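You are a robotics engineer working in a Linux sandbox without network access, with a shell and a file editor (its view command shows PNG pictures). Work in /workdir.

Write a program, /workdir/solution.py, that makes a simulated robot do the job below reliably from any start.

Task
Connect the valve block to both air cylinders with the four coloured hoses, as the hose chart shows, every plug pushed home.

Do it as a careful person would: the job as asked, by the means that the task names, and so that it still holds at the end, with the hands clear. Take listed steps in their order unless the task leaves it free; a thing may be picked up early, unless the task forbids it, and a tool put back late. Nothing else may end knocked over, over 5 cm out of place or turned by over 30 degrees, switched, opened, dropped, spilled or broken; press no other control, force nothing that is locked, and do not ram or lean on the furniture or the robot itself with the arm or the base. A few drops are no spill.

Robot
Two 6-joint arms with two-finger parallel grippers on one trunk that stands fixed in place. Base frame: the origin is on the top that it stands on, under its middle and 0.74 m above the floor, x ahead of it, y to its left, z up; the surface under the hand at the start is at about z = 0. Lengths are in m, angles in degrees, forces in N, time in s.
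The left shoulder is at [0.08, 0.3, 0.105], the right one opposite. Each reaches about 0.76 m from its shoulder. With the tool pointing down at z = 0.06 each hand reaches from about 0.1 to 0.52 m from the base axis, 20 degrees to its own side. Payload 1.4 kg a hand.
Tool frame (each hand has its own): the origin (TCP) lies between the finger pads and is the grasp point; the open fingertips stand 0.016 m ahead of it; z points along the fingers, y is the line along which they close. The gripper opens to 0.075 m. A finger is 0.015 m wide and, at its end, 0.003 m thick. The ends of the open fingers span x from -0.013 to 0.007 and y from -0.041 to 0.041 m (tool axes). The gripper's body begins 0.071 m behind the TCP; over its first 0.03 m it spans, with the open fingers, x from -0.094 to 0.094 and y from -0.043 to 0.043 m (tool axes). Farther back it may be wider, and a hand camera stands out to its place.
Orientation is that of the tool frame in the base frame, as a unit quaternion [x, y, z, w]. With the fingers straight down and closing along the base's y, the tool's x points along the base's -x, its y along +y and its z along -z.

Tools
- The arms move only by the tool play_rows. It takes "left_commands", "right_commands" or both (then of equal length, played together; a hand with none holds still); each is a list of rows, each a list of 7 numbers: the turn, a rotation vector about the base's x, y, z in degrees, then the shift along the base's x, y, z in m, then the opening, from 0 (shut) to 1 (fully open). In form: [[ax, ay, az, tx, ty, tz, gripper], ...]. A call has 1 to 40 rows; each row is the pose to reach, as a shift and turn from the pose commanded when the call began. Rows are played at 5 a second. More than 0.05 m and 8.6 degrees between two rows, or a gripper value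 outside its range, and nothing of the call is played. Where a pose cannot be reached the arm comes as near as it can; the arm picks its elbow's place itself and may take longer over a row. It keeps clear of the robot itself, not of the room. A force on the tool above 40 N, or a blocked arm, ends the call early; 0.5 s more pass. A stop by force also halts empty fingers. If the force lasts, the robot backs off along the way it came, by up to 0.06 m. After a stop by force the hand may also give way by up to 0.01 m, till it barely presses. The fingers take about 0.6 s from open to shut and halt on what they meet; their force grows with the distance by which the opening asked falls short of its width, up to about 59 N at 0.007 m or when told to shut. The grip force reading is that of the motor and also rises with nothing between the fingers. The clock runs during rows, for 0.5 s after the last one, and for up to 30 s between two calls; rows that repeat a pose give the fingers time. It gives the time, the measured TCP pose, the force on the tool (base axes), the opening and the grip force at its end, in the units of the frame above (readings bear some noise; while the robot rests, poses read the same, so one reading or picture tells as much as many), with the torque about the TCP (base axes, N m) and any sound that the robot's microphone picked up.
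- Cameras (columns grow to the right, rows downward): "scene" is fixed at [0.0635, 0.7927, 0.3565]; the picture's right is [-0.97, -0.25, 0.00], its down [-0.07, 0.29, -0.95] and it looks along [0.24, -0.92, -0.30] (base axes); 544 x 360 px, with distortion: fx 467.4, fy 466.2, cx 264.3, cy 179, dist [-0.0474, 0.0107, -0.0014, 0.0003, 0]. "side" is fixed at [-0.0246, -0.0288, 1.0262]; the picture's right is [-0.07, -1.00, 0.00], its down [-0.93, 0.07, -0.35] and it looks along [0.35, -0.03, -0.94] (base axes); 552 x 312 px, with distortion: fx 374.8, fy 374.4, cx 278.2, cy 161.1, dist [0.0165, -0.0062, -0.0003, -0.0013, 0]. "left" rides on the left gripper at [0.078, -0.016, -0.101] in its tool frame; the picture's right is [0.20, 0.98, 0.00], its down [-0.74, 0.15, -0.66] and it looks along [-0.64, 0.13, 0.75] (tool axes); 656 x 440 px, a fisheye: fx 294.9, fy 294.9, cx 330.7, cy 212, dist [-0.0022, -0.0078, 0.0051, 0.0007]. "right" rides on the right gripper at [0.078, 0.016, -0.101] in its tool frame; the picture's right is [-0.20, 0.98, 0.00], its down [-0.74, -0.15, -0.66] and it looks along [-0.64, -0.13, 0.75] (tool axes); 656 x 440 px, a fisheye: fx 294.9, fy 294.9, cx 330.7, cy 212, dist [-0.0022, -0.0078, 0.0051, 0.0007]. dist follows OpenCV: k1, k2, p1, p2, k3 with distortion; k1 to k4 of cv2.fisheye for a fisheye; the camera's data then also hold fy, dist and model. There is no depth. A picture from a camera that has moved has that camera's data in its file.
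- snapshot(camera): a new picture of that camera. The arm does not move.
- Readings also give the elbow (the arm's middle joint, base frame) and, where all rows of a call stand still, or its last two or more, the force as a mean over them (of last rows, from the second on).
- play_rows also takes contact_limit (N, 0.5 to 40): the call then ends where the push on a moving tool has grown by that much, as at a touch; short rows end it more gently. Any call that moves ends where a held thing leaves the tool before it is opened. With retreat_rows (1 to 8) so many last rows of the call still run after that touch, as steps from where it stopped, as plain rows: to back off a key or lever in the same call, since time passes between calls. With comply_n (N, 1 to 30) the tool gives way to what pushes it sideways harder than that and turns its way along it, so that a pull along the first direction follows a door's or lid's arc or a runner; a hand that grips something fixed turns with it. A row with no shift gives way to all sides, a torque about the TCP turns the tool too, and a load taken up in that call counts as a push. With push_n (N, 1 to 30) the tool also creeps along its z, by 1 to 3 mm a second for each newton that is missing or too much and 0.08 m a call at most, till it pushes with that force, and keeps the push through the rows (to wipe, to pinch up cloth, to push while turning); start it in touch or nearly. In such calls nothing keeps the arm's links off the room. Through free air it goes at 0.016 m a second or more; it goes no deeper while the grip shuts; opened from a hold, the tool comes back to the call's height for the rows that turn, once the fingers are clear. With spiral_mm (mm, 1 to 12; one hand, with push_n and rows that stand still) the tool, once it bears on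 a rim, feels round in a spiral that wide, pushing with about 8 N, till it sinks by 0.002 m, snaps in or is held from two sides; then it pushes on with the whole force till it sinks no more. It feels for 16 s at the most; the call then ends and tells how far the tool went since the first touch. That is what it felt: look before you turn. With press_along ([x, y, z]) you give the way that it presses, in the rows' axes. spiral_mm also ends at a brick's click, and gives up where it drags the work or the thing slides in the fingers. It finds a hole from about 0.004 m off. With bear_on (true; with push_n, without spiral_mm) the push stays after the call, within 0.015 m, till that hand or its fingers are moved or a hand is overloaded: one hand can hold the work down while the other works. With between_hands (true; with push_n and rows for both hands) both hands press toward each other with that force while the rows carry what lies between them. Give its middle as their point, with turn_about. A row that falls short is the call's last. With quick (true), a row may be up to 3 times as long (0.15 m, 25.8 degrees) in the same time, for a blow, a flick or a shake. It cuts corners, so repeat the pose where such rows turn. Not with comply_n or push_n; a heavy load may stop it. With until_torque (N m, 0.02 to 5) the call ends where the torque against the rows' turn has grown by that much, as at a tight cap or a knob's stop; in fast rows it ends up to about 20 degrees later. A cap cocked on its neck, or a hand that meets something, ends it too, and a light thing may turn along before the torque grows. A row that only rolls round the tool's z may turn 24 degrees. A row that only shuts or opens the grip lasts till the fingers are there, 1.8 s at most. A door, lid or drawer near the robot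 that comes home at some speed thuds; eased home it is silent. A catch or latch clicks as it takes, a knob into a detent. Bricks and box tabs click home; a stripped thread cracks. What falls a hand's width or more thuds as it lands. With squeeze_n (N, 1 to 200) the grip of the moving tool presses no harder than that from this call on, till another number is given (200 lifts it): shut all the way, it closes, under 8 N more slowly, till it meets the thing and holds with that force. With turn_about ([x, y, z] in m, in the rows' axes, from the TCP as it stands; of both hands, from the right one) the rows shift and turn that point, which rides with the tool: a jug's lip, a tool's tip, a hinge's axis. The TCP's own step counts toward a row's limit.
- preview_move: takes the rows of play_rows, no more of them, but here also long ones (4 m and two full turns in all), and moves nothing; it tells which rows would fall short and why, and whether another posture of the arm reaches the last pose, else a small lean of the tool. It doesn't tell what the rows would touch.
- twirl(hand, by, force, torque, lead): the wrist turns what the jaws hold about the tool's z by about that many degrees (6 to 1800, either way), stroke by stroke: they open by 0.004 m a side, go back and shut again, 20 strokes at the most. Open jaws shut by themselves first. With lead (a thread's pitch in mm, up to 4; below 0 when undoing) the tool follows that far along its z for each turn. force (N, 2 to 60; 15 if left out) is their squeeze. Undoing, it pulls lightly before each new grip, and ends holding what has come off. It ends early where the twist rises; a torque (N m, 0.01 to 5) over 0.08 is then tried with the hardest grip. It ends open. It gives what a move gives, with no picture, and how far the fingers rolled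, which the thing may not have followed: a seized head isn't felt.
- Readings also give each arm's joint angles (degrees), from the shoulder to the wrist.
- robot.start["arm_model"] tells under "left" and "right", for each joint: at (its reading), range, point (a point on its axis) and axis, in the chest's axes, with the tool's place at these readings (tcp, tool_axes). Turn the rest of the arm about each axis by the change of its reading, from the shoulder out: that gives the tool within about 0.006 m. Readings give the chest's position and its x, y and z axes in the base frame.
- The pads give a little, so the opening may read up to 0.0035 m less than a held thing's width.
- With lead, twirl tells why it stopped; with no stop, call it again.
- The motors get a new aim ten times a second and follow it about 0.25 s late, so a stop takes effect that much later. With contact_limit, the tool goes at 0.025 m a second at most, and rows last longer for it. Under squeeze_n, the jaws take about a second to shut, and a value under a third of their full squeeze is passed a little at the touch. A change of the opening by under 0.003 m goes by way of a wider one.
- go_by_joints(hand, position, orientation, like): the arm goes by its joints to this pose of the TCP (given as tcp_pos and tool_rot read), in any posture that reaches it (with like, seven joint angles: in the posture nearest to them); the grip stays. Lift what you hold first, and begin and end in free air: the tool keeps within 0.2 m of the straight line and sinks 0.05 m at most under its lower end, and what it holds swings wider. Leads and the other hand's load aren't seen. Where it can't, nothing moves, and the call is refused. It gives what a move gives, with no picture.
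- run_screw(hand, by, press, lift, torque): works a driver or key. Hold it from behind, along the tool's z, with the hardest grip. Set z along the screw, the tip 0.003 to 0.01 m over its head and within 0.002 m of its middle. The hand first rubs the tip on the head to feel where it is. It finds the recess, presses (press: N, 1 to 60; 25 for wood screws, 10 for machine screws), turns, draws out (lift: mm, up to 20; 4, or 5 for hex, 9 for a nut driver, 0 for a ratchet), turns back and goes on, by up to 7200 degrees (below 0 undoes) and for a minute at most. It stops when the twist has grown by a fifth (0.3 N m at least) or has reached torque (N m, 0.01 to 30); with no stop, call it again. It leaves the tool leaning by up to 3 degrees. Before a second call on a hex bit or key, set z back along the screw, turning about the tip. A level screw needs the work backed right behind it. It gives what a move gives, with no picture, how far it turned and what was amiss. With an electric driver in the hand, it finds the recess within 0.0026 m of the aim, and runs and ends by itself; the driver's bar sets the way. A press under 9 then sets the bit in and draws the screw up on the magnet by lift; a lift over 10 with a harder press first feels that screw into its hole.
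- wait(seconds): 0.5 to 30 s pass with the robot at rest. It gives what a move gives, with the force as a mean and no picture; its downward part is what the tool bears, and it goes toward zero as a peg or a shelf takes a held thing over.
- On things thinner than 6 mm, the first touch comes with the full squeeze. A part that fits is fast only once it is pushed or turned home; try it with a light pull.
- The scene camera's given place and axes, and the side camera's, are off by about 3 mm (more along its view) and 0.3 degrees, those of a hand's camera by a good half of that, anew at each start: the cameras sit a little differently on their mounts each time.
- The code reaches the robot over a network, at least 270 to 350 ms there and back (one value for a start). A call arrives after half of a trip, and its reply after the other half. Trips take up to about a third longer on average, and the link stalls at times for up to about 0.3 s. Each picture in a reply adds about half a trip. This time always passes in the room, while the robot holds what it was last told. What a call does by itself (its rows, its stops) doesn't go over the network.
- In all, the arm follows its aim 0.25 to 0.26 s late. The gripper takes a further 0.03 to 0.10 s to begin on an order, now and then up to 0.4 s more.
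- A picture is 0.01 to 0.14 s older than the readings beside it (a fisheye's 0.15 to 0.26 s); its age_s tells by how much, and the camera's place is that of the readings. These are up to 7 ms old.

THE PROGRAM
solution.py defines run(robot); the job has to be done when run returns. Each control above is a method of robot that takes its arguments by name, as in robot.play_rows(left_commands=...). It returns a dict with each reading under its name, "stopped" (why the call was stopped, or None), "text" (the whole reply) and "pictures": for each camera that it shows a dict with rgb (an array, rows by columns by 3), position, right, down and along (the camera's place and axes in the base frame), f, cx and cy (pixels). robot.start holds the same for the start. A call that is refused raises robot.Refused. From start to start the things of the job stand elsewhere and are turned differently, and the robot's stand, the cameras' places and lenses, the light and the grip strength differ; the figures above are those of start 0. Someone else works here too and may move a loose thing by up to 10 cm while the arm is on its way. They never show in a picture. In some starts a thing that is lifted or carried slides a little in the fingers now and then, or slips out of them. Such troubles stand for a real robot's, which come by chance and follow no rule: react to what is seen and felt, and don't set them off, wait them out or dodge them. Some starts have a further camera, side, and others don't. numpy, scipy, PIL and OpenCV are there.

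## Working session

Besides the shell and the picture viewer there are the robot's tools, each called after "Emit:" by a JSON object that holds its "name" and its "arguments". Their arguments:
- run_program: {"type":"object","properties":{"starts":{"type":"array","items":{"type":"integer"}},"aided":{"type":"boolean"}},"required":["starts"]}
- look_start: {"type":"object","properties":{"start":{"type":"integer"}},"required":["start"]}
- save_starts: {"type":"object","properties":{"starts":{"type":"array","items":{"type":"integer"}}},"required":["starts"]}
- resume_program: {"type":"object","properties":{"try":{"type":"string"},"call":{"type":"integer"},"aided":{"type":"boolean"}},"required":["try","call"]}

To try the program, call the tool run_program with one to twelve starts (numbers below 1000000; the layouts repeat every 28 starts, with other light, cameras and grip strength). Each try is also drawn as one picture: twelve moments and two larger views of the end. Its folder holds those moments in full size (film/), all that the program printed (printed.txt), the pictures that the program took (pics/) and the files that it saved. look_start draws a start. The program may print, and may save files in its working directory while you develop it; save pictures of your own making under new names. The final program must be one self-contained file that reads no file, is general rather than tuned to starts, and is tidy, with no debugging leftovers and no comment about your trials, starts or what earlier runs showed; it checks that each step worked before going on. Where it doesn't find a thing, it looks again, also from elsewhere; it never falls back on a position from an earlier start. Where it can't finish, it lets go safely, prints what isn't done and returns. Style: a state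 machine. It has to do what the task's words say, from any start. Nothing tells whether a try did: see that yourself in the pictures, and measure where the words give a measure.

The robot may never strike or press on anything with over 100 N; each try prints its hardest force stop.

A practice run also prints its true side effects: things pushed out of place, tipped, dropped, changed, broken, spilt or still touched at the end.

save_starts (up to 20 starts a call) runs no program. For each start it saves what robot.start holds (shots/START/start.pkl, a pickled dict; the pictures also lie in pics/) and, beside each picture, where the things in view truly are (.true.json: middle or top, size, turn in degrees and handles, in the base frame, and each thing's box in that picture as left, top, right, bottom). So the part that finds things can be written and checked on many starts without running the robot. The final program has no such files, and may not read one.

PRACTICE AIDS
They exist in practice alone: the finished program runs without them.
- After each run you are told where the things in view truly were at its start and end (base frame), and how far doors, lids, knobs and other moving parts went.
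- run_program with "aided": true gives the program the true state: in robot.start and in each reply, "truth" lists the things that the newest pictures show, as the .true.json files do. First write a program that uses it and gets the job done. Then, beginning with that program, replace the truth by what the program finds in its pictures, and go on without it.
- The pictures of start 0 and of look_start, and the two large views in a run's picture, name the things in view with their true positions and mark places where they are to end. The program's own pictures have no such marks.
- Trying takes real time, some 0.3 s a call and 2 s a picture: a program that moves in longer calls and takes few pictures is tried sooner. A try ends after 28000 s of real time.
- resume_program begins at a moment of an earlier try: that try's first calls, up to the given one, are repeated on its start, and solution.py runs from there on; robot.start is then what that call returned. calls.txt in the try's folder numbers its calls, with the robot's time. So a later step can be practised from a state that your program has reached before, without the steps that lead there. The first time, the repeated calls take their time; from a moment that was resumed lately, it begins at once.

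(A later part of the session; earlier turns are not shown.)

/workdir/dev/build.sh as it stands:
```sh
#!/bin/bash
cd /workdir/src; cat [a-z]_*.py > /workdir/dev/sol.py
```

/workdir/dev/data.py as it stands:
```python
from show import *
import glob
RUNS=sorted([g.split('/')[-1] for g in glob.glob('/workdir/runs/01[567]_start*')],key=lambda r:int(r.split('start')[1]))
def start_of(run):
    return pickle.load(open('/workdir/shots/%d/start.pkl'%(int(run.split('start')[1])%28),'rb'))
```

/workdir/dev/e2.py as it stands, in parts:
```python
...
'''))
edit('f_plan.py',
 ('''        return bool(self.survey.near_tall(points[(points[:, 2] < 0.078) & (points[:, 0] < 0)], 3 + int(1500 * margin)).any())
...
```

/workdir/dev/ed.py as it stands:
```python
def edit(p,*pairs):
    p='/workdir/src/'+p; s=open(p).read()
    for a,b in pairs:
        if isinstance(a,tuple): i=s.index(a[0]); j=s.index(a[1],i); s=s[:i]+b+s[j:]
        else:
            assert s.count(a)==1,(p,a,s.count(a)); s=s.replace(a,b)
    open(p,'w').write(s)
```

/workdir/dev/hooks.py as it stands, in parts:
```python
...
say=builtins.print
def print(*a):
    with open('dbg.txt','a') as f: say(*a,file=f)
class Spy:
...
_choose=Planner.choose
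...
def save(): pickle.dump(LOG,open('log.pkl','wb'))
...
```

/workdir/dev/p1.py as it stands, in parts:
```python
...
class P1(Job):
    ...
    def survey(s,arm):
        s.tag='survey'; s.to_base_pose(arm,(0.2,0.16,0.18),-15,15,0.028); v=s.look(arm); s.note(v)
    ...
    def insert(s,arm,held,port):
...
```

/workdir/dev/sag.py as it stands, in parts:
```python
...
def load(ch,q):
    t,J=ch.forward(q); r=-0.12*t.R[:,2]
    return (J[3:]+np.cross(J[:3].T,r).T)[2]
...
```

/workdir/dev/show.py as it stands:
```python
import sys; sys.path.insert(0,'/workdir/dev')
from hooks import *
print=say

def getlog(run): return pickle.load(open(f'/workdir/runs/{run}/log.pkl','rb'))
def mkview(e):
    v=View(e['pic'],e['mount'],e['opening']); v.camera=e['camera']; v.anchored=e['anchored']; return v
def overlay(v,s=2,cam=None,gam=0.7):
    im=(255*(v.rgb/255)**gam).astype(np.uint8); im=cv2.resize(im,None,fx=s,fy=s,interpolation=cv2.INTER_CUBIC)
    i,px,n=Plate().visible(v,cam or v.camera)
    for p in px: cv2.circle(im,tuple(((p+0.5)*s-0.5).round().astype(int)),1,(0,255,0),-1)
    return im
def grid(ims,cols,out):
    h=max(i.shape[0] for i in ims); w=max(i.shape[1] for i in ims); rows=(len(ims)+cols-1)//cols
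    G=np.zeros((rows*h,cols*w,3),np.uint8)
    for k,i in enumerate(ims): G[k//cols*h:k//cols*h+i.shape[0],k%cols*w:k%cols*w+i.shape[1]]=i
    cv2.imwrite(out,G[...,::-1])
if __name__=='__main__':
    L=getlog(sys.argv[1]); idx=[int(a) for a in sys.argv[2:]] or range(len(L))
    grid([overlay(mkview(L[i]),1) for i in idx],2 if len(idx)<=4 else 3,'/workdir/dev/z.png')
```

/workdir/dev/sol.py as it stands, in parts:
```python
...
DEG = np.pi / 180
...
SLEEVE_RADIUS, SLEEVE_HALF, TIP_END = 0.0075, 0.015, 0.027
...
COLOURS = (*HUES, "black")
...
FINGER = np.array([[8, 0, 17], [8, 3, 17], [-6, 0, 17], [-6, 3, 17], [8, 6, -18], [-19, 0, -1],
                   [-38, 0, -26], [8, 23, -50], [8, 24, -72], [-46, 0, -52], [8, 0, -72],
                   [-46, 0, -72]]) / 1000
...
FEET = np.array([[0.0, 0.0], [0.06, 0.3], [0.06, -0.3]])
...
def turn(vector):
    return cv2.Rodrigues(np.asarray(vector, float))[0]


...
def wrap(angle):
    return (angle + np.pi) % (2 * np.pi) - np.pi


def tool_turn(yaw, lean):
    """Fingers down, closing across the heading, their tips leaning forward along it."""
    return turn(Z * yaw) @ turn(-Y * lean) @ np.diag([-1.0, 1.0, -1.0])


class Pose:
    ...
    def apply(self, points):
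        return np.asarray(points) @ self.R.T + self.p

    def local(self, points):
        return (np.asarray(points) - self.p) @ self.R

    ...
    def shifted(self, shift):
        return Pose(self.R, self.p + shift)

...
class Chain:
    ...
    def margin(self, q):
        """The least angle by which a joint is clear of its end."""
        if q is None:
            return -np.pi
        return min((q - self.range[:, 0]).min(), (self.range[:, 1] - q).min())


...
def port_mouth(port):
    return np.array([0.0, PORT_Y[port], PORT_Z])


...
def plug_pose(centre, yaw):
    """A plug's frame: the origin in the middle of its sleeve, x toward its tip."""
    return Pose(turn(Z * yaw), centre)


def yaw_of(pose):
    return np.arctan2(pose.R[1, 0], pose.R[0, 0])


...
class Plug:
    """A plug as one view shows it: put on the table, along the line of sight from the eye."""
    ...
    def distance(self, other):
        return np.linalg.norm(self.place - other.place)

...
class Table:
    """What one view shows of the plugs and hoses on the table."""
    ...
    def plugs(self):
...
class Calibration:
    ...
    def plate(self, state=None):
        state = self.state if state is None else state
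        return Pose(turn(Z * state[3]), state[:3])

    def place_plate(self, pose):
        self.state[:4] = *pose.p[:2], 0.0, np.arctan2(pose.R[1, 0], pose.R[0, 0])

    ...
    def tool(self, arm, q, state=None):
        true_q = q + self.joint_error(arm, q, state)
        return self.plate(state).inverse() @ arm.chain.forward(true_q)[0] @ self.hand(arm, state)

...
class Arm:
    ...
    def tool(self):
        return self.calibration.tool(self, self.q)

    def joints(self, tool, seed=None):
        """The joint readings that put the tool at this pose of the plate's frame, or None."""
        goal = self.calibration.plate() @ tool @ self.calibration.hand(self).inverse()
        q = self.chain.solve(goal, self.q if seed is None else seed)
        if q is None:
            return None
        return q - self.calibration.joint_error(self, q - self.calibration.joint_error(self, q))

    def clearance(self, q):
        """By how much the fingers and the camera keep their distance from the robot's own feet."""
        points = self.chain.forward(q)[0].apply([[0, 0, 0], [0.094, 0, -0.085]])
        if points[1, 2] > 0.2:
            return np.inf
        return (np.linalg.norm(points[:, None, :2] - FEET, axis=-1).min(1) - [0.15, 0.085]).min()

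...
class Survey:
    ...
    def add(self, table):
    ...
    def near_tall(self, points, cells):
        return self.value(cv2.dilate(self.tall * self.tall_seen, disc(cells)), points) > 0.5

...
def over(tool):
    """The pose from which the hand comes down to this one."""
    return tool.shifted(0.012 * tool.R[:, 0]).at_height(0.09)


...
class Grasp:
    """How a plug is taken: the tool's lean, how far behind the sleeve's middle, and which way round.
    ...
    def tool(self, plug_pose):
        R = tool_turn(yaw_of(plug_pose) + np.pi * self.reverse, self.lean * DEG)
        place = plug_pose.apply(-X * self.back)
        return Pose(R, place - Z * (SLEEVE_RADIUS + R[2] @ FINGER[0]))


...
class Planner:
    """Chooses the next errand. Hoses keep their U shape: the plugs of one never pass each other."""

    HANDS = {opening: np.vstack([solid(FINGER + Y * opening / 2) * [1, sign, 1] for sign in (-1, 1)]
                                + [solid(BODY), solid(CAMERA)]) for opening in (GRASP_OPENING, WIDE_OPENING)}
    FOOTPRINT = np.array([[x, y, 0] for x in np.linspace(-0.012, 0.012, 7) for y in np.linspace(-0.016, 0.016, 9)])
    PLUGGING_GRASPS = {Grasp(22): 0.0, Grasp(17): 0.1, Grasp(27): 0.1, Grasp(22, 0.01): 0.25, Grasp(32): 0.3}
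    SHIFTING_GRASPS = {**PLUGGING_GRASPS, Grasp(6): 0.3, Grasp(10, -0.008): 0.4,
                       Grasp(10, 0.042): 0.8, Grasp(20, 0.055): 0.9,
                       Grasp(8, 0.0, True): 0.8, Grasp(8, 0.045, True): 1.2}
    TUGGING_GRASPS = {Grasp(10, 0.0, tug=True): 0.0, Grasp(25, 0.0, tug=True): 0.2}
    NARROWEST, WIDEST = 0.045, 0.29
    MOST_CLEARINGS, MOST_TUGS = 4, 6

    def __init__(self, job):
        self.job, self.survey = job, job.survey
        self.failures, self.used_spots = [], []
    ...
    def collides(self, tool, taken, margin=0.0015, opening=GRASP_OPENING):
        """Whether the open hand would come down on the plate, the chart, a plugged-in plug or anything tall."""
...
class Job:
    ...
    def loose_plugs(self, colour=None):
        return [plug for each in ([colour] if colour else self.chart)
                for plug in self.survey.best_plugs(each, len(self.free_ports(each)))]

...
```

```bash
cd /workdir/dev; cat > dist.py <<'EOF'
from data import *
import json
S=pickle.load(open('set.pkl','rb'))
for k in range(28):
    L=[e for e in S if int(e['run'].split('start')[1])%28==k and e['tag'] in('survey','find')]
    if not L: say(k,'none'); continue
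    P=L[-1]['plate']; yaw=yaw_of(P)
    T=json.load(open('/workdir/shots/%d/pics/000_scene.true.json'%k)); T=T if isinstance(T,list) else T.get('things',T)
    out=''
    for c in ('yellow','blue','black','red'):
        ps=[t for t in T if t['name']==c+' hose plug']
        if len(ps)==2:
            m=P.local(np.mean([t['centre'] for t in ps],0)); out+=' %s(%4d,%4d,%4d)'%(c[:3],m[0]*1000,m[1]*1000,np.degrees(wrap(np.radians(ps[0]['yaw']+90)-yaw)))
        else: out+=' %s(      ?       )'%c[:3]
    say('%2d'%k,(P.p[:2]*100).round(),round(yaw/DEG),out)
EOF
python3 dist.py
```

```text
 0 [ 46. -10.] -1  yel(-152, 223, -30) blu( -71,  53, -15) bla( -47, -63,  -6) red(-163,-179,  16)
 1 [39.  1.] 0  yel(-108, 196,   2) blu(-125, -46,   1) bla( -37,   9,  -9) red(-118,-188,  21)
 2 [41. -0.] -2  yel( -56, 273,   5) blu( -94, 103,  11) bla(-114, -56,  -6) red(-146,-195,  40)
 3 [39.  1.] 0  yel(-115, 227, -17) blu( -90,  70,  -9) bla( -38,  -8, -15) red( -71,-234,  23)
 4 [43.  0.] -46  yel(-179, 184,  15) blu( -64, 102,  -8) bla( -78, -43,  15) red(-121,-125,  13)
 5 [40.  1.] 1  yel( -59, 205, -19) blu( -99,  52,   1) bla( -98, -81,  19) red(-180,-190, -29)
 6 [41.  1.] 1  yel( -59, 108, -14) blu( -79,  67,   0) bla( -67, -88, -23) red( -71,-213,  12)
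 7 [40.  1.] 0  yel(-100, 223,  -5) blu( -91,  76,   2) bla( -83, -60, -20) red( -50,-255,   2)
 8 [40.  2.] 1  yel(-162, 104,  12) blu( -77,  48, -20) bla(-131, -68, -15) red(-202,-115,   0)
 9 [40.  2.] 1  yel( -80, 228,   1) blu(-112,  89,  17) bla( -78, -37,   3) red( -66,-246, -34)
10 [44.  1.] -45  yel(-163, 174,  21) blu( -43, 136,  -1) bla(-126,   6, -13) red( -84,-264,  35)
11 [39.  1.] 0  yel( -46, 234, -14) blu(-100,  56,   0) bla( -26,   9,  -1) red( -45,-115,   2)
12 [40. 11.] -1  yel(-146, 186,  37) blu( -73,  58,  29) bla( -74, -74, -24) red( -74,-252, -14)
13 [41.  2.] 1  yel( -59, 264,  27) blu( -70,  96,  19) bla( -61, -88,  16) red( -77,-227,  -7)
14 [ 45. -10.] -2  yel(-132, 193, -17) blu(-130,  69, -12) bla( -57, -57,  20) red(-142,-210,  15)
15 [39.  1.] -1  yel( -86, 190, -15) blu( -90,  63,  16) bla( -31, -63,   5) red(-127, -95,  12)
16 [40. -3.] 1  yel( -45, 265,  13) blu( -64, -41,  -8) bla(-105, -83,  -8) red( -48,-210,  -1)
17 [41. 11.] 1  yel( -58, 259, -12) blu(-113,  92,  11) bla( -70, -93,  24) red(-164,-108,  38)
18 [40. -4.] 0  yel( -62, 264, -17) blu( -57, 127,  -3) bla( -68, -54,  10) red(-110,-230, -15)
19 [40.  0.] -2  yel( -91, 257, -21) blu( -76,  51,  -7) bla(-109, -86,  24) red( -24,-226,  -4)
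20 [41.  2.] 1  yel(-146, 191,  19) blu( -95,  59,  20) bla( -55, -92,  11) red( -67,-237,  25)
21 [40.  2.] 1  yel(-111, 214, -18) blu(-144, -37,  24) bla( -59, -33,   7) red(-185,-102,   2)
22 [42. -9.] 0  yel(-132, 237, -26) blu( -72, -39, -19) bla( -94, -73,   1) red( -72,-269,  15)
23 [41.  1.] -1  yel( -67, 207,  -1) blu(-126,  98,  31) bla( -66, -58, -10) red(-123,-196,  19)
24 [40.  1.] 0  yel(-121, 201, -17) blu( -58, -39,  -1) bla(-116,  41,   2) red(-134,-217, -25)
25 [40.  1.] 0  yel(-133, 184,  25) blu(-136, -33,   9) bla( -42,   8, -11) red( -49,-112, -26)
26 [39. -0.] -2  yel( -99, 227,  -4) blu(-125, -17, -19) bla( -95, -75, -25) red( -96,-211,  32)
27 [42.  1.] -1  yel(-131, 213, -17) blu(-142,  77,   4) bla( -86, -63,  -3) red( -95,-231,  27)
```

```bash
cd /workdir/dev; cat > synth.py <<'EOF'
# offline: planner on synthetic layouts
from data import *
import types, copy
from hooks import _choose
S=pickle.load(open('set.pkl','rb'))
BASE={}
def base(k):
    if k not in BASE:
        L=[e for e in S if int(e['run'].split('start')[1])%28==k and e['tag'] in('survey','find')]
        robot=types.SimpleNamespace(start=start_of(L[0]['run']),n=0); job=Job(robot); job.chart={"red":"1B","blue":"2A","yellow":"3D","black":"4C"}; job.calibration.place_plate(L[-1]['plate'])
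        for e in L: job.survey.add(Table(mkview(e),{}))
        job.survey.tables=[]; job.survey.plugs=[]
        for c in COLOURS: job.survey.hoses[c]*=0
        BASE[k]=job
    return copy.deepcopy(BASE[k])
RANGE={'yellow':(0.1,0.275),'blue':(-0.05,0.14),'black':(-0.1,0.05),'red':(-0.275,-0.095)}
def draw(job,c,pose,half=0.04):
    pts=[[-0.02-0.085*t,s*half,0] for s in(-1,1) for t in np.linspace(0,1,40)]+[[-0.105-half*np.sin(a),half*np.cos(a),0] for a in np.linspace(0,np.pi,60)]
    ij=((pose.apply(pts)[:,:2]-Table.GRID[0,0,:2])/Table.STEP).round().astype(int)
    for i,j in ij: cv2.circle(job.survey.hoses[c],(int(j),int(i)),1,1.0,-1)
def one(seed):
    r=np.random.default_rng(seed); k=r.choice([0,4,10,12,16,22,7,7,7]); job=base(k); P=job.calibration.plate()
    mirror=False
    if k in(4,10) and r.random()<0.3:
        mirror=True; job.calibration.place_plate(Pose(turn(Z*45*DEG),P.p*[1,-1,1])); job.survey.tall*=0; P=job.calibration.plate()
    for c in RANGE:
        for _ in range(200):
            pose=plug_pose([r.uniform(-0.21,-0.04),r.uniform(*RANGE[c]),SLEEVE_RADIUS],r.uniform(-40,40)*DEG)
            ps=[Plug(c,pose.shifted(pose.R[:,1]*s*0.04)) for s in(1,-1)]
            if all(p.pose.apply(X*TIP_END)[0]<-0.002 and np.linalg.norm(P.apply(p.place)[:2]-FEET,axis=1).min()>0.15 and not job.survey.near_tall(p.place,8) and all(p.distance(o)>0.025 for o in job.survey.plugs) for p in ps): break
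        job.survey.plugs+=ps; draw(job,c,pose)
    out='s%d L%d%s: '%(seed,k,'m'*mirror)+' '.join('%s(%d,%d,%d)'%(p.colour[:3],p.place[0]*100,p.place[1]*100,p.yaw/DEG) for p in job.loose_plugs())+'\n   '
    for n in range(26):
        if len(job.plugged)==8: break
        e=_choose(job.planner)
        if not e: out+='NONE'; break
        job.arm=e.arm
        c=e.plug.colour; job.survey.plugs.remove(e.plug); job.survey.hoses[c]*=0
        if e.port: job.plugged[e.port]=c; out+='%s%s '%(e.arm.side[0],e.port); goal=port_mouth(e.port)-X*0.02
        else:
            job.planner.used_spots.append((c,e.spot.p)); job.survey.plugs.append(Plug(c,e.spot)); goal=e.spot.p
            out+='%s:%s%s(%d>%d,%d) '%(e.arm.side[0],c[:3],'' if c==job.planner.current else '!',e.plug.place[1]*100,round(e.spot.p[0]*100),round(e.spot.p[1]*100))
        for p in job.loose_plugs(c):
            d=(goal-p.place)*[1,1,0]; m=np.linalg.norm(d)
            if m>0.3: p.pose=p.pose.shifted(d*(1-0.3/m)); p.place=p.pose.p
    return n,len(job.plugged),out
if __name__=='__main__':
    from multiprocessing import Pool
    res=[]
    with Pool(2) as p:
        for n,m,o in p.imap(one,range(int(sys.argv[1]),int(sys.argv[2]))):
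            res.append(n)
            if m<8 or n>16: say(n,m,o,flush=True)
    say(sorted(Counter(res).items()))
EOF
time timeout 570 python3 synth.py 0 60 | cut -c1-330
```

```text
17 8 s2 L7: red(-11,-20,-5) red(-11,-28,-5) blu(-9,12,-24) blu(-12,5,-24) yel(-13,27,-32) yel(-18,20,-32) bla(-20,-1,12) bla(-19,-9,12)
   rC r2 lA r:red(-20>-14,0) r:red(-28>-14,-5) lB l1 l:bla(-1>-21,-6) l:bla(-5>-25,-7) l:bla(-6>-24,-2) l:bla(-1>-21,-10) l4 l:yel(27>-12,23) l:yel(23>-12,19) l:yel(19>-15,-8) rD l3 
9 7 s3 L7: red(-13,-11,36) red(-8,-17,36) blu(-19,7,-1) blu(-19,0,-1) yel(-17,27,6) yel(-16,20,6) bla(-13,1,-5) bla(-14,-6,-5)
   lA r:red(-11>-14,11) r1 lB rC r4 l:yel(20>-14,-1) rD r3 NONE
9 6 s10 L7: red(-7,-17,6) red(-6,-25,6) blu(-13,1,15) blu(-11,-6,15) yel(-15,28,-28) yel(-19,20,-28) bla(-9,0,36) bla(-4,-6,36)
   lA l2 r:red!(-17>-12,-18) rC r4 r:red(-17>-12,3) r:red(-25>-14,-2) lB l1 NONE
9 6 s14 L4: red(-11,-12,39) red(-6,-18,39) blu(-19,1,25) blu(-16,-5,25) yel(-5,26,-24) yel(-8,19,-24) bla(-10,-1,12) bla(-8,-9,12)
   l:blu!(-5>-13,-18) l:red!(-12>-14,2) lC l4 lB l1 l:blu!(-17>-18,-16) l2 lA NONE
14 7 s24 L12: red(-11,-16,35) red(-6,-23,35) blu(-13,9,29) blu(-9,2,29) yel(-14,24,0) yel(-14,16,0) bla(-21,4,25) bla(-17,-2,25)
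   r:red!(-16>-16,-17) rC r4 r:red!(-23>-11,-25) l:yel(24>-11,21) l:yel!(21>-13,26) l2 lA l:yel(26>-11,20) l:red(-16>-13,4) r:red(-24>-14,-1) lB l1 l3 NONE
9 7 s40 L22: red(-19,-21,10) red(-18,-29,10) blu(-9,16,-1) blu(-9,8,-1) yel(-6,29,-35) yel(-11,23,-35) bla(-16,2,18) bla(-13,-4,18)
   rC r4 r2 lA l:yel(23>-15,2) l:yel(29>-14,7) rD r3 r1 NONE
10 7 s46 L16: red(-17,-19,27) red(-13,-26,27) blu(-5,0,10) blu(-4,-7,10) yel(-20,18,9) yel(-19,10,9) bla(-21,4,21) bla(-18,-2,21)
   lA r2 rC l:bla(4>-21,-5) l4 r:yel(10>-16,-10) r3 rD r:red(-26>-12,-21) r1 NONE
10 7 s49 L0: red(-22,-21,23) red(-19,-28,23) blu(-11,-1,22) blu(-8,-8,22) yel(-11,20,9) yel(-10,12,9) bla(-5,3,-10) bla(-6,-4,-10)
   r:blu!(-8>-21,-6) rC r4 r:yel(12>-14,-8) r3 rD r:blu(-1>-14,22) r2 lA r1 NONE
17 7 s51 L12: red(-3,-9,-27) red(-7,-16,-27) blu(-9,2,24) blu(-5,-4,24) yel(-14,18,-22) yel(-17,10,-22) bla(-8,0,0) bla(-8,-7,0)
   r:bla!(0>-12,-2) l:yel!(18>-14,25) lA l2 l:red!(-16>-12,-18) l:red!(-9>-11,3) lC l4 l:red!(-17>-15,-21) l:yel(25>-13,15) l:yel!(15>-11,19) l:yel(19>-12,14) l:yel!(14>-11,20) l:red(-20>-14,-2) lB l1 l3 NONE
[(9, 4), (10, 5), (11, 14), (12, 14), (13, 14), (14, 5), (15, 1), (16, 1), (17, 2)]
real	8m17.647s
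user	15m49.300s
sys	0m1.744s
```

```bash
cd /workdir/dev; cat > synth2.py <<'EOF'
import synth
from synth import *
jobs=[]
_b=synth.base
def b(k):
    j=_b(k); jobs.append(j); return j
synth.base=b
def why(seed):
    n,m,o=one(seed); job=jobs[-1]; P=job.calibration.plate(); pl=job.planner; out=o.split('\n')[0][:12]+str(job.plugged.keys())[10:]+'\n'
    for p in job.loose_plugs():
        out+='  %s plate %s yaw %d base %s\n'%(p.colour,(p.place[:2]*100).round(),p.yaw/DEG,(P.apply(p.place)[:2]*100).round())
        s=''
        for g in pl.SHIFTING_GRASPS:
            t=g.tool(p.pose); s+=' %d/%d/%d:'%(g.lean,g.back*1000,g.reverse)+'C'*pl.collides(t,job.plugged,0.002)+'c'*pl.collides(t,job.plugged,0)
            for a in job.arms.values():
                qs=[a.joints(x,a.chain.home) for x in(t,over(t))]
                if all(q is not None for q in qs): s+='%s%d,%d'%(a.side[0],min(a.chain.margin(q) for q in qs)/DEG,min(99,min(a.clearance(q) for q in qs)*1000))
        out+='   '+s+'\n'
    return out
from multiprocessing import Pool
with Pool(2) as p:
    for o in p.imap(why,map(int,sys.argv[1:])): say(o,end='')
EOF
timeout 570 python3 synth2.py 3 10 14 24 40 46 49 51 | cut -c1-330
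```

```text
s3 L7: red(-['A', '1', 'B', 'C', '4', 'D', '3'])
  blue plate [-20.  -1.] yaw -1 base [21.  0.]
    22/6/0:l27,-13r26,-13 17/6/0:l25,-9r24,-9 27/6/0:l29,-16r27,-16 22/10/0:l27,-17r25,-17 32/6/0:l31,-18r28,-18 6/6/0:l20,1r20,1 10/-8/0:l22,10r22,10 10/42/0:l22,-38r21,-38 20/55/0:l24,-60r22,-60 8/0/1:l1,57r4,57 8/45/1:l9,12r12,12
s10 L7: red(['A', '2', 'C', '4', 'B', '1'])
  yellow plate [-16.  28.] yaw -28 base [24. 29.]
    22/6/0:Ccl25,-1 17/6/0:Cl27,0 27/6/0:Ccl21,-2 22/10/0:Ccl24,-2 32/6/0:Ccl18,-2 6/6/0:l21,5 10/-8/0:l25,10 10/42/0:Ccl19,-11 20/55/0:Ccl20,-21 8/0/1:l-36,36 8/45/1:Ccl-28,-3
  yellow plate [-19.  21.] yaw -28 base [21. 22.]
    22/6/0:l21,-53 17/6/0:l25,-49 27/6/0:l18,-55 22/10/0:l21,-57 32/6/0:l15,-57 6/6/0:l20,-37 10/-8/0:l24,-28 10/42/0:l17,-78 20/55/0:l18,-79 8/0/1:l-61,19 8/45/1:l-60,-25
s14 L4: red(['C', '4', 'B', '1', '2', 'A'])
  yellow plate [-5. 26.] yaw -24 base [58. 22.]
    22/6/0:Cc 17/6/0:Cc 27/6/0:Cc 22/10/0:Cc 32/6/0:Ccl3,99 6/6/0:Cc 10/-8/0:Cc 10/42/0:Cc 20/55/0:Cc 8/0/1:Cc 8/45/1:Cc
  yellow plate [-9. 19.] yaw -24 base [51. 20.]
    22/6/0:Ccl19,99 17/6/0:Ccl15,99 27/6/0:Ccl23,99 22/10/0:Ccl19,99 32/6/0:Ccl27,99 6/6/0:Ccl4,99 10/-8/0:Ccl6,99 10/42/0:Ccl11,99 20/55/0:Ccl18,99 8/0/1:Ccl-3,99 8/45/1:Ccl1,99
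s24 L12: red['C', '4', '2', 'A', 'B', '1', '3'])
  yellow plate [-14.  16.] yaw 0 base [26. 27.]
    22/6/0:l27,-12 17/6/0:l31,-8 27/6/0:l23,-14 22/10/0:l26,-15 32/6/0:l19,-16 6/6/0:l23,2 10/-8/0:l27,10 10/42/0:l22,-34 20/55/0:l22,-50 8/0/1:l-53,56 8/45/1:l-51,12
s40 L22: red['C', '4', '2', 'A', 'D', '3', '1'])
  red plate [-19. -20.] yaw 10 base [ 23. -28.]
    22/6/0:r22,-44 17/6/0:r26,-41 27/6/0:r19,-47 22/10/0:r22,-48 32/6/0:r15,-48 6/6/0:r21,-30 10/-8/0:r25,-21 10/42/0:r18,-64 20/55/0:r18,-67 8/0/1:r-55,24 8/45/1:r-53,-20
s46 L16: red['A', '2', 'C', '4', '3', 'D', '1'])
  red plate [-17. -19.] yaw 27 base [ 23. -23.]
    22/6/0:r24,-33 17/6/0:r27,-30 27/6/0:r20,-36 22/10/0:r23,-37 32/6/0:r16,-37 6/6/0:r22,-19 10/-8/0:r25,-10 10/42/0:r20,-54 20/55/0:r19,-63 8/0/1:r-54,35 8/45/1:r-52,-9
s49 L0: red(['C', '4', '3', 'D', '2', 'A', '1'])
  red plate [-20. -18.] yaw 23 base [ 25. -28.]
    22/6/0:r26,-9 17/6/0:r29,-6 27/6/0:r22,-10 22/10/0:r25,-11 32/6/0:r18,-12 6/6/0:r23,2 10/-8/0:r26,9 10/42/0:r21,-23 20/55/0:r21,-29 8/0/1:r-45,47 8/45/1:r-39,4
s51 L12: red['A', '2', 'C', '4', 'B', '1', '3'])
  yellow plate [-17.  11.] yaw -22 base [23. 22.]
    22/6/0:l24,-31 17/6/0:l28,-27 27/6/0:l20,-34 22/10/0:l24,-35 32/6/0:l17,-36 6/6/0:l22,-16 10/-8/0:l26,-7 10/42/0:l21,-56 20/55/0:l20,-74 8/0/1:l-59,40 8/45/1:l-58,-4
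```

```bash
cd /workdir/dev; cat > jump.py <<'EOF'
from data import *
import glob,os
n=0
for d in sorted(glob.glob('/workdir/runs/02[5-8]_*'))+sorted(glob.glob('/workdir/runs/03[2-9]_*')):
    if not os.path.exists(d+'/log.pkl'): continue
    L=getlog(os.path.basename(d)); n+=1; last={}; touched=set(); first_grasp=None
    for k,e in enumerate(L):
        if e['tag']=='grasp' and first_grasp is None: first_grasp=k
        if e['tag'] in('grasp',): touched.add(e['colour'])
        for t in e['truth'] or []:
            if 'air hose' in t['name']:
                c=t['name'].split()[0]; p=np.array(t['centre'])
                if c in last and c not in touched and np.linalg.norm(p-last[c][1])>0.015: say(os.path.basename(d),c,'L%d-%d'%(last[c][0],k),e['tag'],e['colour'],'touched',sorted(touched),(last[c][1][:2]*100).round(),((p-last[c][1])[:2]*100).round())
                last[c]=(k,p)
say(n)
EOF
python3 jump.py | cut -c1-200
```

```text
025_start4 yellow L83-84 plan None touched ['black', 'blue', 'red'] [34. 29.] [ 1. -3.]
026_start21 red L28-29 align blue touched ['black', 'blue'] [14. -9.] [2. 5.]
026_start22 blue L8-9 align black touched ['black'] [25. -8.] [ 0. -2.]
026_start4 red L28-29 plan None touched ['black'] [17.  6.] [-4. -3.]
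026_start4 yellow L68-69 align blue touched ['black', 'blue'] [34. 31.] [ 2. -2.]
026_start8 red L18-19 align black touched ['black'] [ 10. -10.] [3. 2.]
026_start8 yellow L36-37 align blue touched ['black', 'blue'] [14.  9.] [2. 0.]
027_start11 blue L41-42 align black touched ['black', 'red'] [19.  5.] [ 1. -5.]
027_start16 black L8-9 plan None touched ['blue'] [ 19. -11.] [-2.  2.]
027_start25 blue L20-21 plan None touched ['red', 'yellow'] [16. -4.] [ 1. -3.]
027_start25 black L26-27 align blue touched ['blue', 'red', 'yellow'] [25.  3.] [3. 8.]
027_start4 yellow L26-27 align blue touched ['blue'] [35. 31.] [-0. -5.]
028_start71 black L38-39 align red touched ['blue', 'red', 'yellow'] [25. -7.] [1. 4.]
028_start77 black L8-9 plan None touched ['blue'] [24. -4.] [-1. -6.]
032_start123 blue L20-21 align black touched ['black', 'red'] [19.  6.] [ 1. -4.]
032_start123 blue L28-29 align black touched ['black', 'red'] [20.  3.] [ 1. -2.]
032_start128 black L14-15 align blue touched ['blue', 'yellow'] [ 19. -11.] [3. 6.]
032_start128 black L24-25 align blue touched ['blue', 'yellow'] [22. -5.] [1. 1.]
44
```

```bash
cd /workdir/dev; cat > jump2.py <<'EOF'
from data import *
import glob,os,json
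n=0
for d in sorted(glob.glob('/workdir/runs/02[5-8]_*'))+sorted(glob.glob('/workdir/runs/03[2-9]_*')):
    if not os.path.exists(d+'/log.pkl'): continue
    L=getlog(os.path.basename(d)); k=int(d.split('start')[1])%28; ref={}
    for f in glob.glob('/workdir/shots/%d/pics/*.true.json'%k):
        T=json.load(open(f)); T=T if isinstance(T,list) else T.get('things',T)
        for t in T: ref.setdefault(t['name'],[]).append(np.array(t.get('centre') or t.get('top')))
    bad={}
    for j,e in enumerate(L):
        for t in e['truth'] or []:
            if 'plug' in t['name'] or t['name'] not in ref or ('air hose' in t['name'] and j>8): continue
            dd=min(np.linalg.norm(np.array(t['centre'])-r) for r in ref[t['name']])
            if dd>0.01: bad.setdefault((t['name'],tuple(t['centre'])),j)
    if bad: say(os.path.basename(d),bad)
EOF
python3 jump2.py | cut -c1-260 | head -50; grep -c "slipped" ../runs/02[78]*/dbg.txt ../runs/032*/dbg.txt | awk -F: '{s+=$2} END{print s}'; grep -h -B1 "slipped" ../runs/02[78]*/dbg.txt ../runs/032*/dbg.txt | grep -v "^--" | paste - - | grep -v "blocked" | cut -c1-220
```

```text
025_start0 {('small yellow cylinder', (0.245, 0.375, 0.035)): 0, ('black air hose', (0.305, -0.162, 0.021)): 8}
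025_start11 {('small yellow cylinder', (0.195, 0.475, 0.035)): 0, ('blue air hose', (0.236, 0.037, 0.026)): 8}
025_start16 {('small yellow cylinder', (0.195, 0.425, 0.035)): 0, ('black air hose', (0.236, -0.094, 0.025)): 8}
025_start2 {('small yellow cylinder', (0.195, 0.475, 0.035)): 0, ('black air hose', (0.24, -0.105, 0.023)): 8}
025_start4 {('small yellow cylinder', (0.75, 0.346, 0.035)): 29}
025_start6 {('small yellow cylinder', (0.195, 0.475, 0.035)): 0, ('black air hose', (0.258, -0.092, 0.021)): 8}
026_start10 {('small yellow cylinder', (0.682, 0.414, 0.035)): 12, ('small yellow cylinder', (0.75, 0.346, 0.035)): 43}
026_start15 {('small yellow cylinder', (0.195, 0.475, 0.035)): 0}
026_start21 {('small yellow cylinder', (0.195, 0.475, 0.035)): 0}
026_start22 {('small yellow cylinder', (0.195, 0.375, 0.035)): 0}
026_start34 {('small yellow cylinder', (0.195, 0.475, 0.035)): 0}
026_start39 {('small yellow cylinder', (0.195, 0.475, 0.035)): 0}
026_start4 {('small yellow cylinder', (0.75, 0.346, 0.035)): 43}
026_start8 {('small yellow cylinder', (0.195, 0.475, 0.035)): 0}
027_start10 {('small yellow cylinder', (0.682, 0.414, 0.035)): 12, ('small yellow cylinder', (0.75, 0.346, 0.035)): 40}
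027_start11 {('small yellow cylinder', (0.195, 0.475, 0.035)): 0}
027_start16 {('small yellow cylinder', (0.195, 0.425, 0.035)): 0}
027_start24 {('small yellow cylinder', (0.195, 0.475, 0.035)): 0}
027_start25 {('small yellow cylinder', (0.195, 0.475, 0.035)): 0}
027_start26 {('small yellow cylinder', (0.195, 0.475, 0.035)): 0}
027_start4 {('small yellow cylinder', (0.75, 0.346, 0.035)): 11}
027_start6 {('small yellow cylinder', (0.195, 0.475, 0.035)): 0}
028_start57 {('small yellow cylinder', (0.195, 0.475, 0.035)): 0}
028_start58 {('small yellow cylinder', (0.195, 0.475, 0.035)): 0}
028_start61 {('small yellow cylinder', (0.195, 0.475, 0.035)): 0}
028_start62 {('small yellow cylinder', (0.195, 0.475, 0.035)): 0}
028_start68 {('small yellow cylinder', (0.195, 0.575, 0.035)): 0, ('small yellow cylinder', (0.29, 0.575, 0.035)): 2}
028_start70 {('small yellow cylinder', (0.245, 0.375, 0.035)): 0}
028_start71 {('small yellow cylinder', (0.195, 0.475, 0.035)): 0}
028_start73 {('small yellow cylinder', (0.195, 0.575, 0.035)): 0, ('small yellow cylinder', (0.29, 0.575, 0.035)): 0}
028_start77 {('small yellow cylinder', (0.195, 0.475, 0.035)): 0}
028_start79 {('small yellow cylinder', (0.195, 0.475, 0.035)): 0}
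032_start120 {('small yellow cylinder', (0.195, 0.475, 0.035)): 0}
032_start121 {('small yellow cylinder', (0.195, 0.475, 0.035)): 0}
032_start122 {('small yellow cylinder', (0.682, 0.414, 0.035)): 20, ('small yellow cylinder', (0.75, 0.346, 0.035)): 44}
032_start123 {('small yellow cylinder', (0.195, 0.475, 0.035)): 0}
032_start125 {('small yellow cylinder', (0.195, 0.475, 0.035)): 0}
032_start128 {('small yellow cylinder', (0.195, 0.425, 0.035)): 0}
032_start130 {('small yellow cylinder', (0.195, 0.425, 0.035)): 0}
032_start131 {('small yellow cylinder', (0.195, 0.475, 0.035)): 0}
032_start132 {('small yellow cylinder', (0.195, 0.475, 0.035)): 0}
032_start134 {('small yellow cylinder', (0.195, 0.375, 0.035)): 0}
032_start136 {('small yellow cylinder', (0.195, 0.475, 0.035)): 0}
032_start137 {('small yellow cylinder', (0.195, 0.475, 0.035)): 0}
26
   first fit 0.85 [0.7, 0.0, 10.9] -0.4mm	   slipped 0.1mm
   ## 331 735.5 stopped in row 12 (right hand): the held thing left the tool; the commanded pose is now the measured one ['stopped in row 12 (right hand): the held thing left the tool; the commanded pose is now the measu
```

```bash
cd /workdir/dev; cp -r ../src ../bak/src_032; cat > e4.py <<'EOF'
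from ed import edit
edit('f_plan.py',
 ('''        return Pose(R, place - Z * (SLEEVE_RADIUS + R[2] @ FINGER[0]))
''','''        return Pose(R, place - Z * (SLEEVE_RADIUS + (FINGER @ R[2]).min()))
'''),
 ('''Grasp(10, -0.008): 0.4,
''','''Grasp(10, -0.008): 0.4, Grasp(-15, -0.008): 1.5,
'''),
)
EOF
python3 e4.py; bash build.sh; python3 - <<'EOF'
import sys; sys.path.insert(0,'/workdir/dev')
from sol import *
for lean in (-25,-15,0,6,10,22,32):
    R=tool_turn(0,lean*DEG); print(lean,(FINGER@R[2]).min().round(4),(R[2]@FINGER[0]).round(4), (FINGER[[0,2]]@R[0]).round(4))
EOF
timeout 570 python3 synth2.py 3 10 24 40 46 49 51 | cut -c1-330
```

```text
-25 -0.0179 -0.012 [-0.0144 -0.0017]
-15 -0.018 -0.0144 [-0.0121  0.0014]
0 -0.017 -0.017 [-0.008  0.006]
6 -0.0177 -0.0177 [-0.0062  0.0077]
10 -0.0181 -0.0181 [-0.0049  0.0089]
22 -0.0188 -0.0188 [-0.001   0.0119]
32 -0.0187 -0.0187 [0.0022 0.0141]
s3 L7: red(-['A', '1', 'B', 'C', '4', '2', 'D', '3'])
s10 L7: red(['A', '2', 'C', '4', 'B', '1', '3'])
  yellow plate [-19.  21.] yaw -28 base [21. 22.]
    22/6/0:l21,-53 17/6/0:l25,-49 27/6/0:l18,-55 22/10/0:l21,-57 32/6/0:l15,-57 6/6/0:l20,-37 10/-8/0:l24,-28 -15/-8/0:l10,9 10/42/0:l17,-78 20/55/0:l18,-79 8/0/1:l-61,19 8/45/1:l-60,-25
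s24 L12: red['C', '4', '2', 'A', 'B', '1', 'D', '3'])
s40 L22: red['C', '4', '2', 'A', 'D', '3', '1', 'B'])
s46 L16: red['A', '2', 'C', '4', '3', 'D', '1', 'B'])
s49 L0: red(['C', '4', '3', 'D', '2', 'A', 'B', '1'])
s51 L12: red['A', '2', 'B', '1', 'C', '4', 'D', '3'])
```

```bash
cd /workdir; cat > solution.py <<'EOF'
import sys; sys.path.insert(0,'/workdir/dev')
from hooks import *
Planner.SHIFTING_GRASPS={g:(0.0 if g.lean<0 else c+1.0) for g,c in Planner.SHIFTING_GRASPS.items()}
def run(robot):
    robot=Spy(robot); job=Job(robot)
    try: job.run()
    finally: save(); say(''.join(sorted(job.home)),job.errands)
EOF
```

```text
(no output)
```

Emit:
{"name": "run_program", "arguments": {"starts": [148,152,144,139], "aided": true}}

```text
start 148: the program ran to its end; ended at 820 s after 375 calls; force stops 0; side effects: none; picture: runs/033_start148/film.png
truly, at the start (base frame, m): yellow air hose middle [0.137, 0.09, 0.003]; yellow hose plug middle [0.229, 0.156, 0.008], turned -76.0 degrees; yellow hose plug middle [0.249, 0.079, 0.008], turned -75.0 degrees; blue air hose middle [0.226, 0.098, 0.003]; blue hose plug middle [0.338, 0.101, 0.008], turned -109.0 degrees; blue hose plug middle [0.312, 0.025, 0.008], turned -109.0 degrees; black air hose middle [0.171, -0.031, 0.003]; black hose plug middle [0.282, -0.016, 0.008], turned -104.0 degrees; black hose plug middle [0.266, -0.094, 0.008], turned -100.0 degrees; red air hose middle [0.1, -0.095, 0.005]; red hose plug middle [0.215, -0.054, 0.007], turned -88.0 degrees; red hose plug middle [0.193, -0.153, 0.007], turned -95.0 degrees; small yellow cylinder middle [0.31, 0.385, 0.035], turned -83.0 degrees; small yellow cylinder middle [0.385, 0.475, 0.035], turned -88.0 degrees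; small yellow cylinder middle [0.215, 0.385, 0.035], turned -96.0 degrees; small yellow cylinder middle [0.29, 0.475, 0.035], turned -93.0 degrees
truly, at the end (base frame, m): yellow air hose middle [0.306, -0.107, 0.022]; yellow hose plug middle [0.398, -0.008, 0.036], turned -90.0 degrees; yellow hose plug middle [0.398, -0.215, 0.036], turned -89.0 degrees; blue air hose middle [0.306, 0.13, 0.018]; blue hose plug middle [0.398, 0.235, 0.036], turned -89.0 degrees; blue hose plug middle [0.398, 0.028, 0.036], turned -91.0 degrees; black air hose middle [0.295, -0.088, 0.017]; black hose plug middle [0.398, -0.044, 0.036], turned -90.0 degrees; black hose plug middle [0.398, -0.135, 0.036], turned -90.0 degrees; red air hose middle [0.295, 0.11, 0.018]; red hose plug middle [0.398, 0.155, 0.036], turned -90.0 degrees; red hose plug middle [0.398, 0.064, 0.036], turned -90.0 degrees; small yellow cylinder middle [0.215, 0.385, 0.035], turned -96.0 degrees; small yellow cylinder middle [0.31, 0.385, 0.035], turned -83.0 degrees; small yellow cylinder middle [0.195, 0.475, 0.035], turned -86.0 degrees; small yellow cylinder middle [0.29, 0.475, 0.035], turned -93.0 degrees
1234ABCD 13

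start 152: the program ran to its end; ended at 992 s after 473 calls; force stops 0; side effects: none; picture: runs/033_start152/film.png
truly, at the start (base frame, m): yellow air hose middle [0.173, 0.234, 0.003]; yellow hose plug middle [0.233, 0.329, 0.008], turned -53.0 degrees; yellow hose plug middle [0.281, 0.265, 0.008], turned -53.0 degrees; blue air hose middle [0.238, 0.114, 0.003]; blue hose plug middle [0.308, 0.203, 0.008], turned -61.0 degrees; blue hose plug middle [0.348, 0.134, 0.008], turned -57.0 degrees; black air hose middle [0.23, 0.079, 0.005]; black hose plug middle [0.345, 0.07, 0.008], turned -115.0 degrees; black hose plug middle [0.307, 0.001, 0.007], turned -110.0 degrees; red air hose middle [0.222, -0.116, 0.003]; red hose plug middle [0.334, -0.104, 0.008], turned -105.0 degrees; red hose plug middle [0.314, -0.181, 0.008], turned -105.0 degrees; hose chart middle [0.564, 0.188, 0.133], turned -90.0 degrees; small yellow cylinder middle [0.31, 0.485, 0.035], turned -83.0 degrees; small yellow cylinder middle [0.215, 0.485, 0.035], turned -96.0 degrees; small yellow cylinder middle [0.385, 0.575, 0.035], turned -88.0 degrees
truly, at the end (base frame, m): yellow air hose middle [0.305, -0.012, 0.022]; yellow hose plug middle [0.398, 0.092, 0.036], turned -90.0 degrees; yellow hose plug middle [0.398, -0.115, 0.036], turned -90.0 degrees; blue air hose middle [0.306, 0.231, 0.018]; blue hose plug middle [0.398, 0.335, 0.036], turned -90.0 degrees; blue hose plug middle [0.398, 0.128, 0.036], turned -90.0 degrees; black air hose middle [0.295, 0.01, 0.017]; black hose plug middle [0.398, 0.056, 0.036], turned -90.0 degrees; black hose plug middle [0.398, -0.035, 0.036], turned -90.0 degrees; red air hose middle [0.295, 0.208, 0.018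]; red hose plug middle [0.398, 0.255, 0.036], turned -90.0 degrees; red hose plug middle [0.398, 0.164, 0.036], turned -90.0 degrees; small yellow cylinder middle [0.215, 0.485, 0.035], turned -96.0 degrees; small yellow cylinder middle [0.31, 0.485, 0.035], turned -83.0 degrees; small yellow cylinder middle [0.195, 0.575, 0.035], turned -86.0 degrees; small yellow cylinder middle [0.29, 0.575, 0.035], turned -93.0 degrees
1234ABCD 16

start 144: the program ran to its end; ended at 1085 s after 466 calls; force stops 0; side effects: none; picture: runs/033_start144/film.png
truly, at the start (base frame, m): yellow air hose middle [0.345, 0.31, 0.004]; yellow hose plug middle [0.457, 0.293, 0.008], turned -120.0 degrees; yellow hose plug middle [0.417, 0.223, 0.008], turned -120.0 degrees; blue air hose middle [0.397, 0.204, 0.003]; blue hose plug middle [0.491, 0.142, 0.008], turned -144.0 degrees; blue hose plug middle [0.426, 0.095, 0.008], turned -144.0 degrees; black air hose middle [0.252, 0.079, 0.003]; black hose plug middle [0.364, 0.062, 0.008], turned -120.0 degrees; black hose plug middle [0.324, -0.008, 0.008], turned -120.0 degrees; red air hose middle [0.167, 0.058, 0.005]; red hose plug middle [0.277, 0.034, 0.007], turned -122.0 degrees; red hose plug middle [0.234, -0.032, 0.007], turned -123.0 degrees; small yellow cylinder middle [0.566, 0.403, 0.035], turned -141.0 degrees; small yellow cylinder middle [0.633, 0.336, 0.035], turned -128.0 degrees; small yellow cylinder middle [0.615, 0.481, 0.035], turned -131.0 degrees; small yellow cylinder middle [0.682, 0.414, 0.035], turned -138.0 degrees
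truly, at the end (base frame, m): yellow air hose middle [0.279, -0.011, 0.023]; yellow hose plug middle [0.417, -0.004, 0.036], turned -135.0 degrees; yellow hose plug middle [0.271, -0.151, 0.036], turned -135.0 degrees; blue air hose middle [0.451, 0.159, 0.018]; blue hose plug middle [0.588, 0.168, 0.036], turned -134.0 degrees; blue hose plug middle [0.443, 0.021, 0.036], turned -135.0 degrees; black air hose middle [0.286, 0.01, 0.018]; black hose plug middle [0.392, -0.03, 0.036], turned -135.0 degrees; black hose plug middle [0.327, -0.094, 0.036], turned -135.0 degrees; red air hose middle [0.428, 0.153, 0.018]; red hose plug middle [0.532, 0.111, 0.036], turned -135.0 degrees; red hose plug middle [0.468, 0.047, 0.036], turned -135.0 degrees; small yellow cylinder middle [0.566, 0.403, 0.035], turned -141.0 degrees; small yellow cylinder middle [0.615, 0.481, 0.035], turned -131.0 degrees; small yellow cylinder middle [0.633, 0.336, 0.035], turned -128.0 degrees
Not done: the blue hose is not home in port A.
1234BCD 12

start 139: the program ran to its end; ended at 920 s after 423 calls; force stops 0; side effects: none; picture: runs/033_start139/film.png
truly, at the start (base frame, m): yellow air hose middle [0.188, 0.254, 0.003]; yellow hose plug middle [0.301, 0.259, 0.008], turned -109.0 degrees; yellow hose plug middle [0.275, 0.183, 0.008], turned -109.0 degrees; blue air hose middle [0.169, 0.079, 0.003]; blue hose plug middle [0.272, 0.125, 0.008], turned -87.0 degrees; blue hose plug middle [0.276, 0.045, 0.008], turned -87.0 degrees; black air hose middle [0.223, -0.048, 0.003]; black hose plug middle [0.331, -0.017, 0.008], turned -95.0 degrees; black hose plug middle [0.325, -0.096, 0.008], turned -95.0 degrees; red air hose middle [0.221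, -0.271, 0.003]; red hose plug middle [0.298, -0.188, 0.008], turned -64.0 degrees; red hose plug middle [0.333, -0.26, 0.008], turned -64.0 degrees; small yellow cylinder middle [0.31, 0.385, 0.035], turned -83.0 degrees; small yellow cylinder middle [0.385, 0.475, 0.035], turned -88.0 degrees; small yellow cylinder middle [0.215, 0.385, 0.035], turned -96.0 degrees; small yellow cylinder middle [0.29, 0.475, 0.035], turned -93.0 degrees
truly, at the end (base frame, m): yellow air hose middle [0.307, -0.107, 0.023]; yellow hose plug middle [0.398, -0.008, 0.036], turned -90.0 degrees; yellow hose plug middle [0.398, -0.215, 0.036], turned -89.0 degrees; blue air hose middle [0.307, 0.132, 0.018]; blue hose plug middle [0.398, 0.235, 0.036], turned -90.0 degrees; blue hose plug middle [0.398, 0.028, 0.036], turned -90.0 degrees; black air hose middle [0.295, -0.088, 0.02]; black hose plug middle [0.398, -0.044, 0.036], turned -90.0 degrees; black hose plug middle [0.398, -0.135, 0.036], turned -90.0 degrees; red air hose middle [0.295, 0.111, 0.018]; red hose plug middle [0.398, 0.155, 0.036], turned -90.0 degrees; red hose plug middle [0.398, 0.064, 0.036], turned -90.0 degrees; small yellow cylinder middle [0.215, 0.385, 0.035], turned -96.0 degrees; small yellow cylinder middle [0.31, 0.385, 0.035], turned -83.0 degrees; small yellow cylinder middle [0.195, 0.475, 0.035], turned -86.0 degrees; small yellow cylinder middle [0.29, 0.475, 0.035], turned -93.0 degrees
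1234ABCD 16
```

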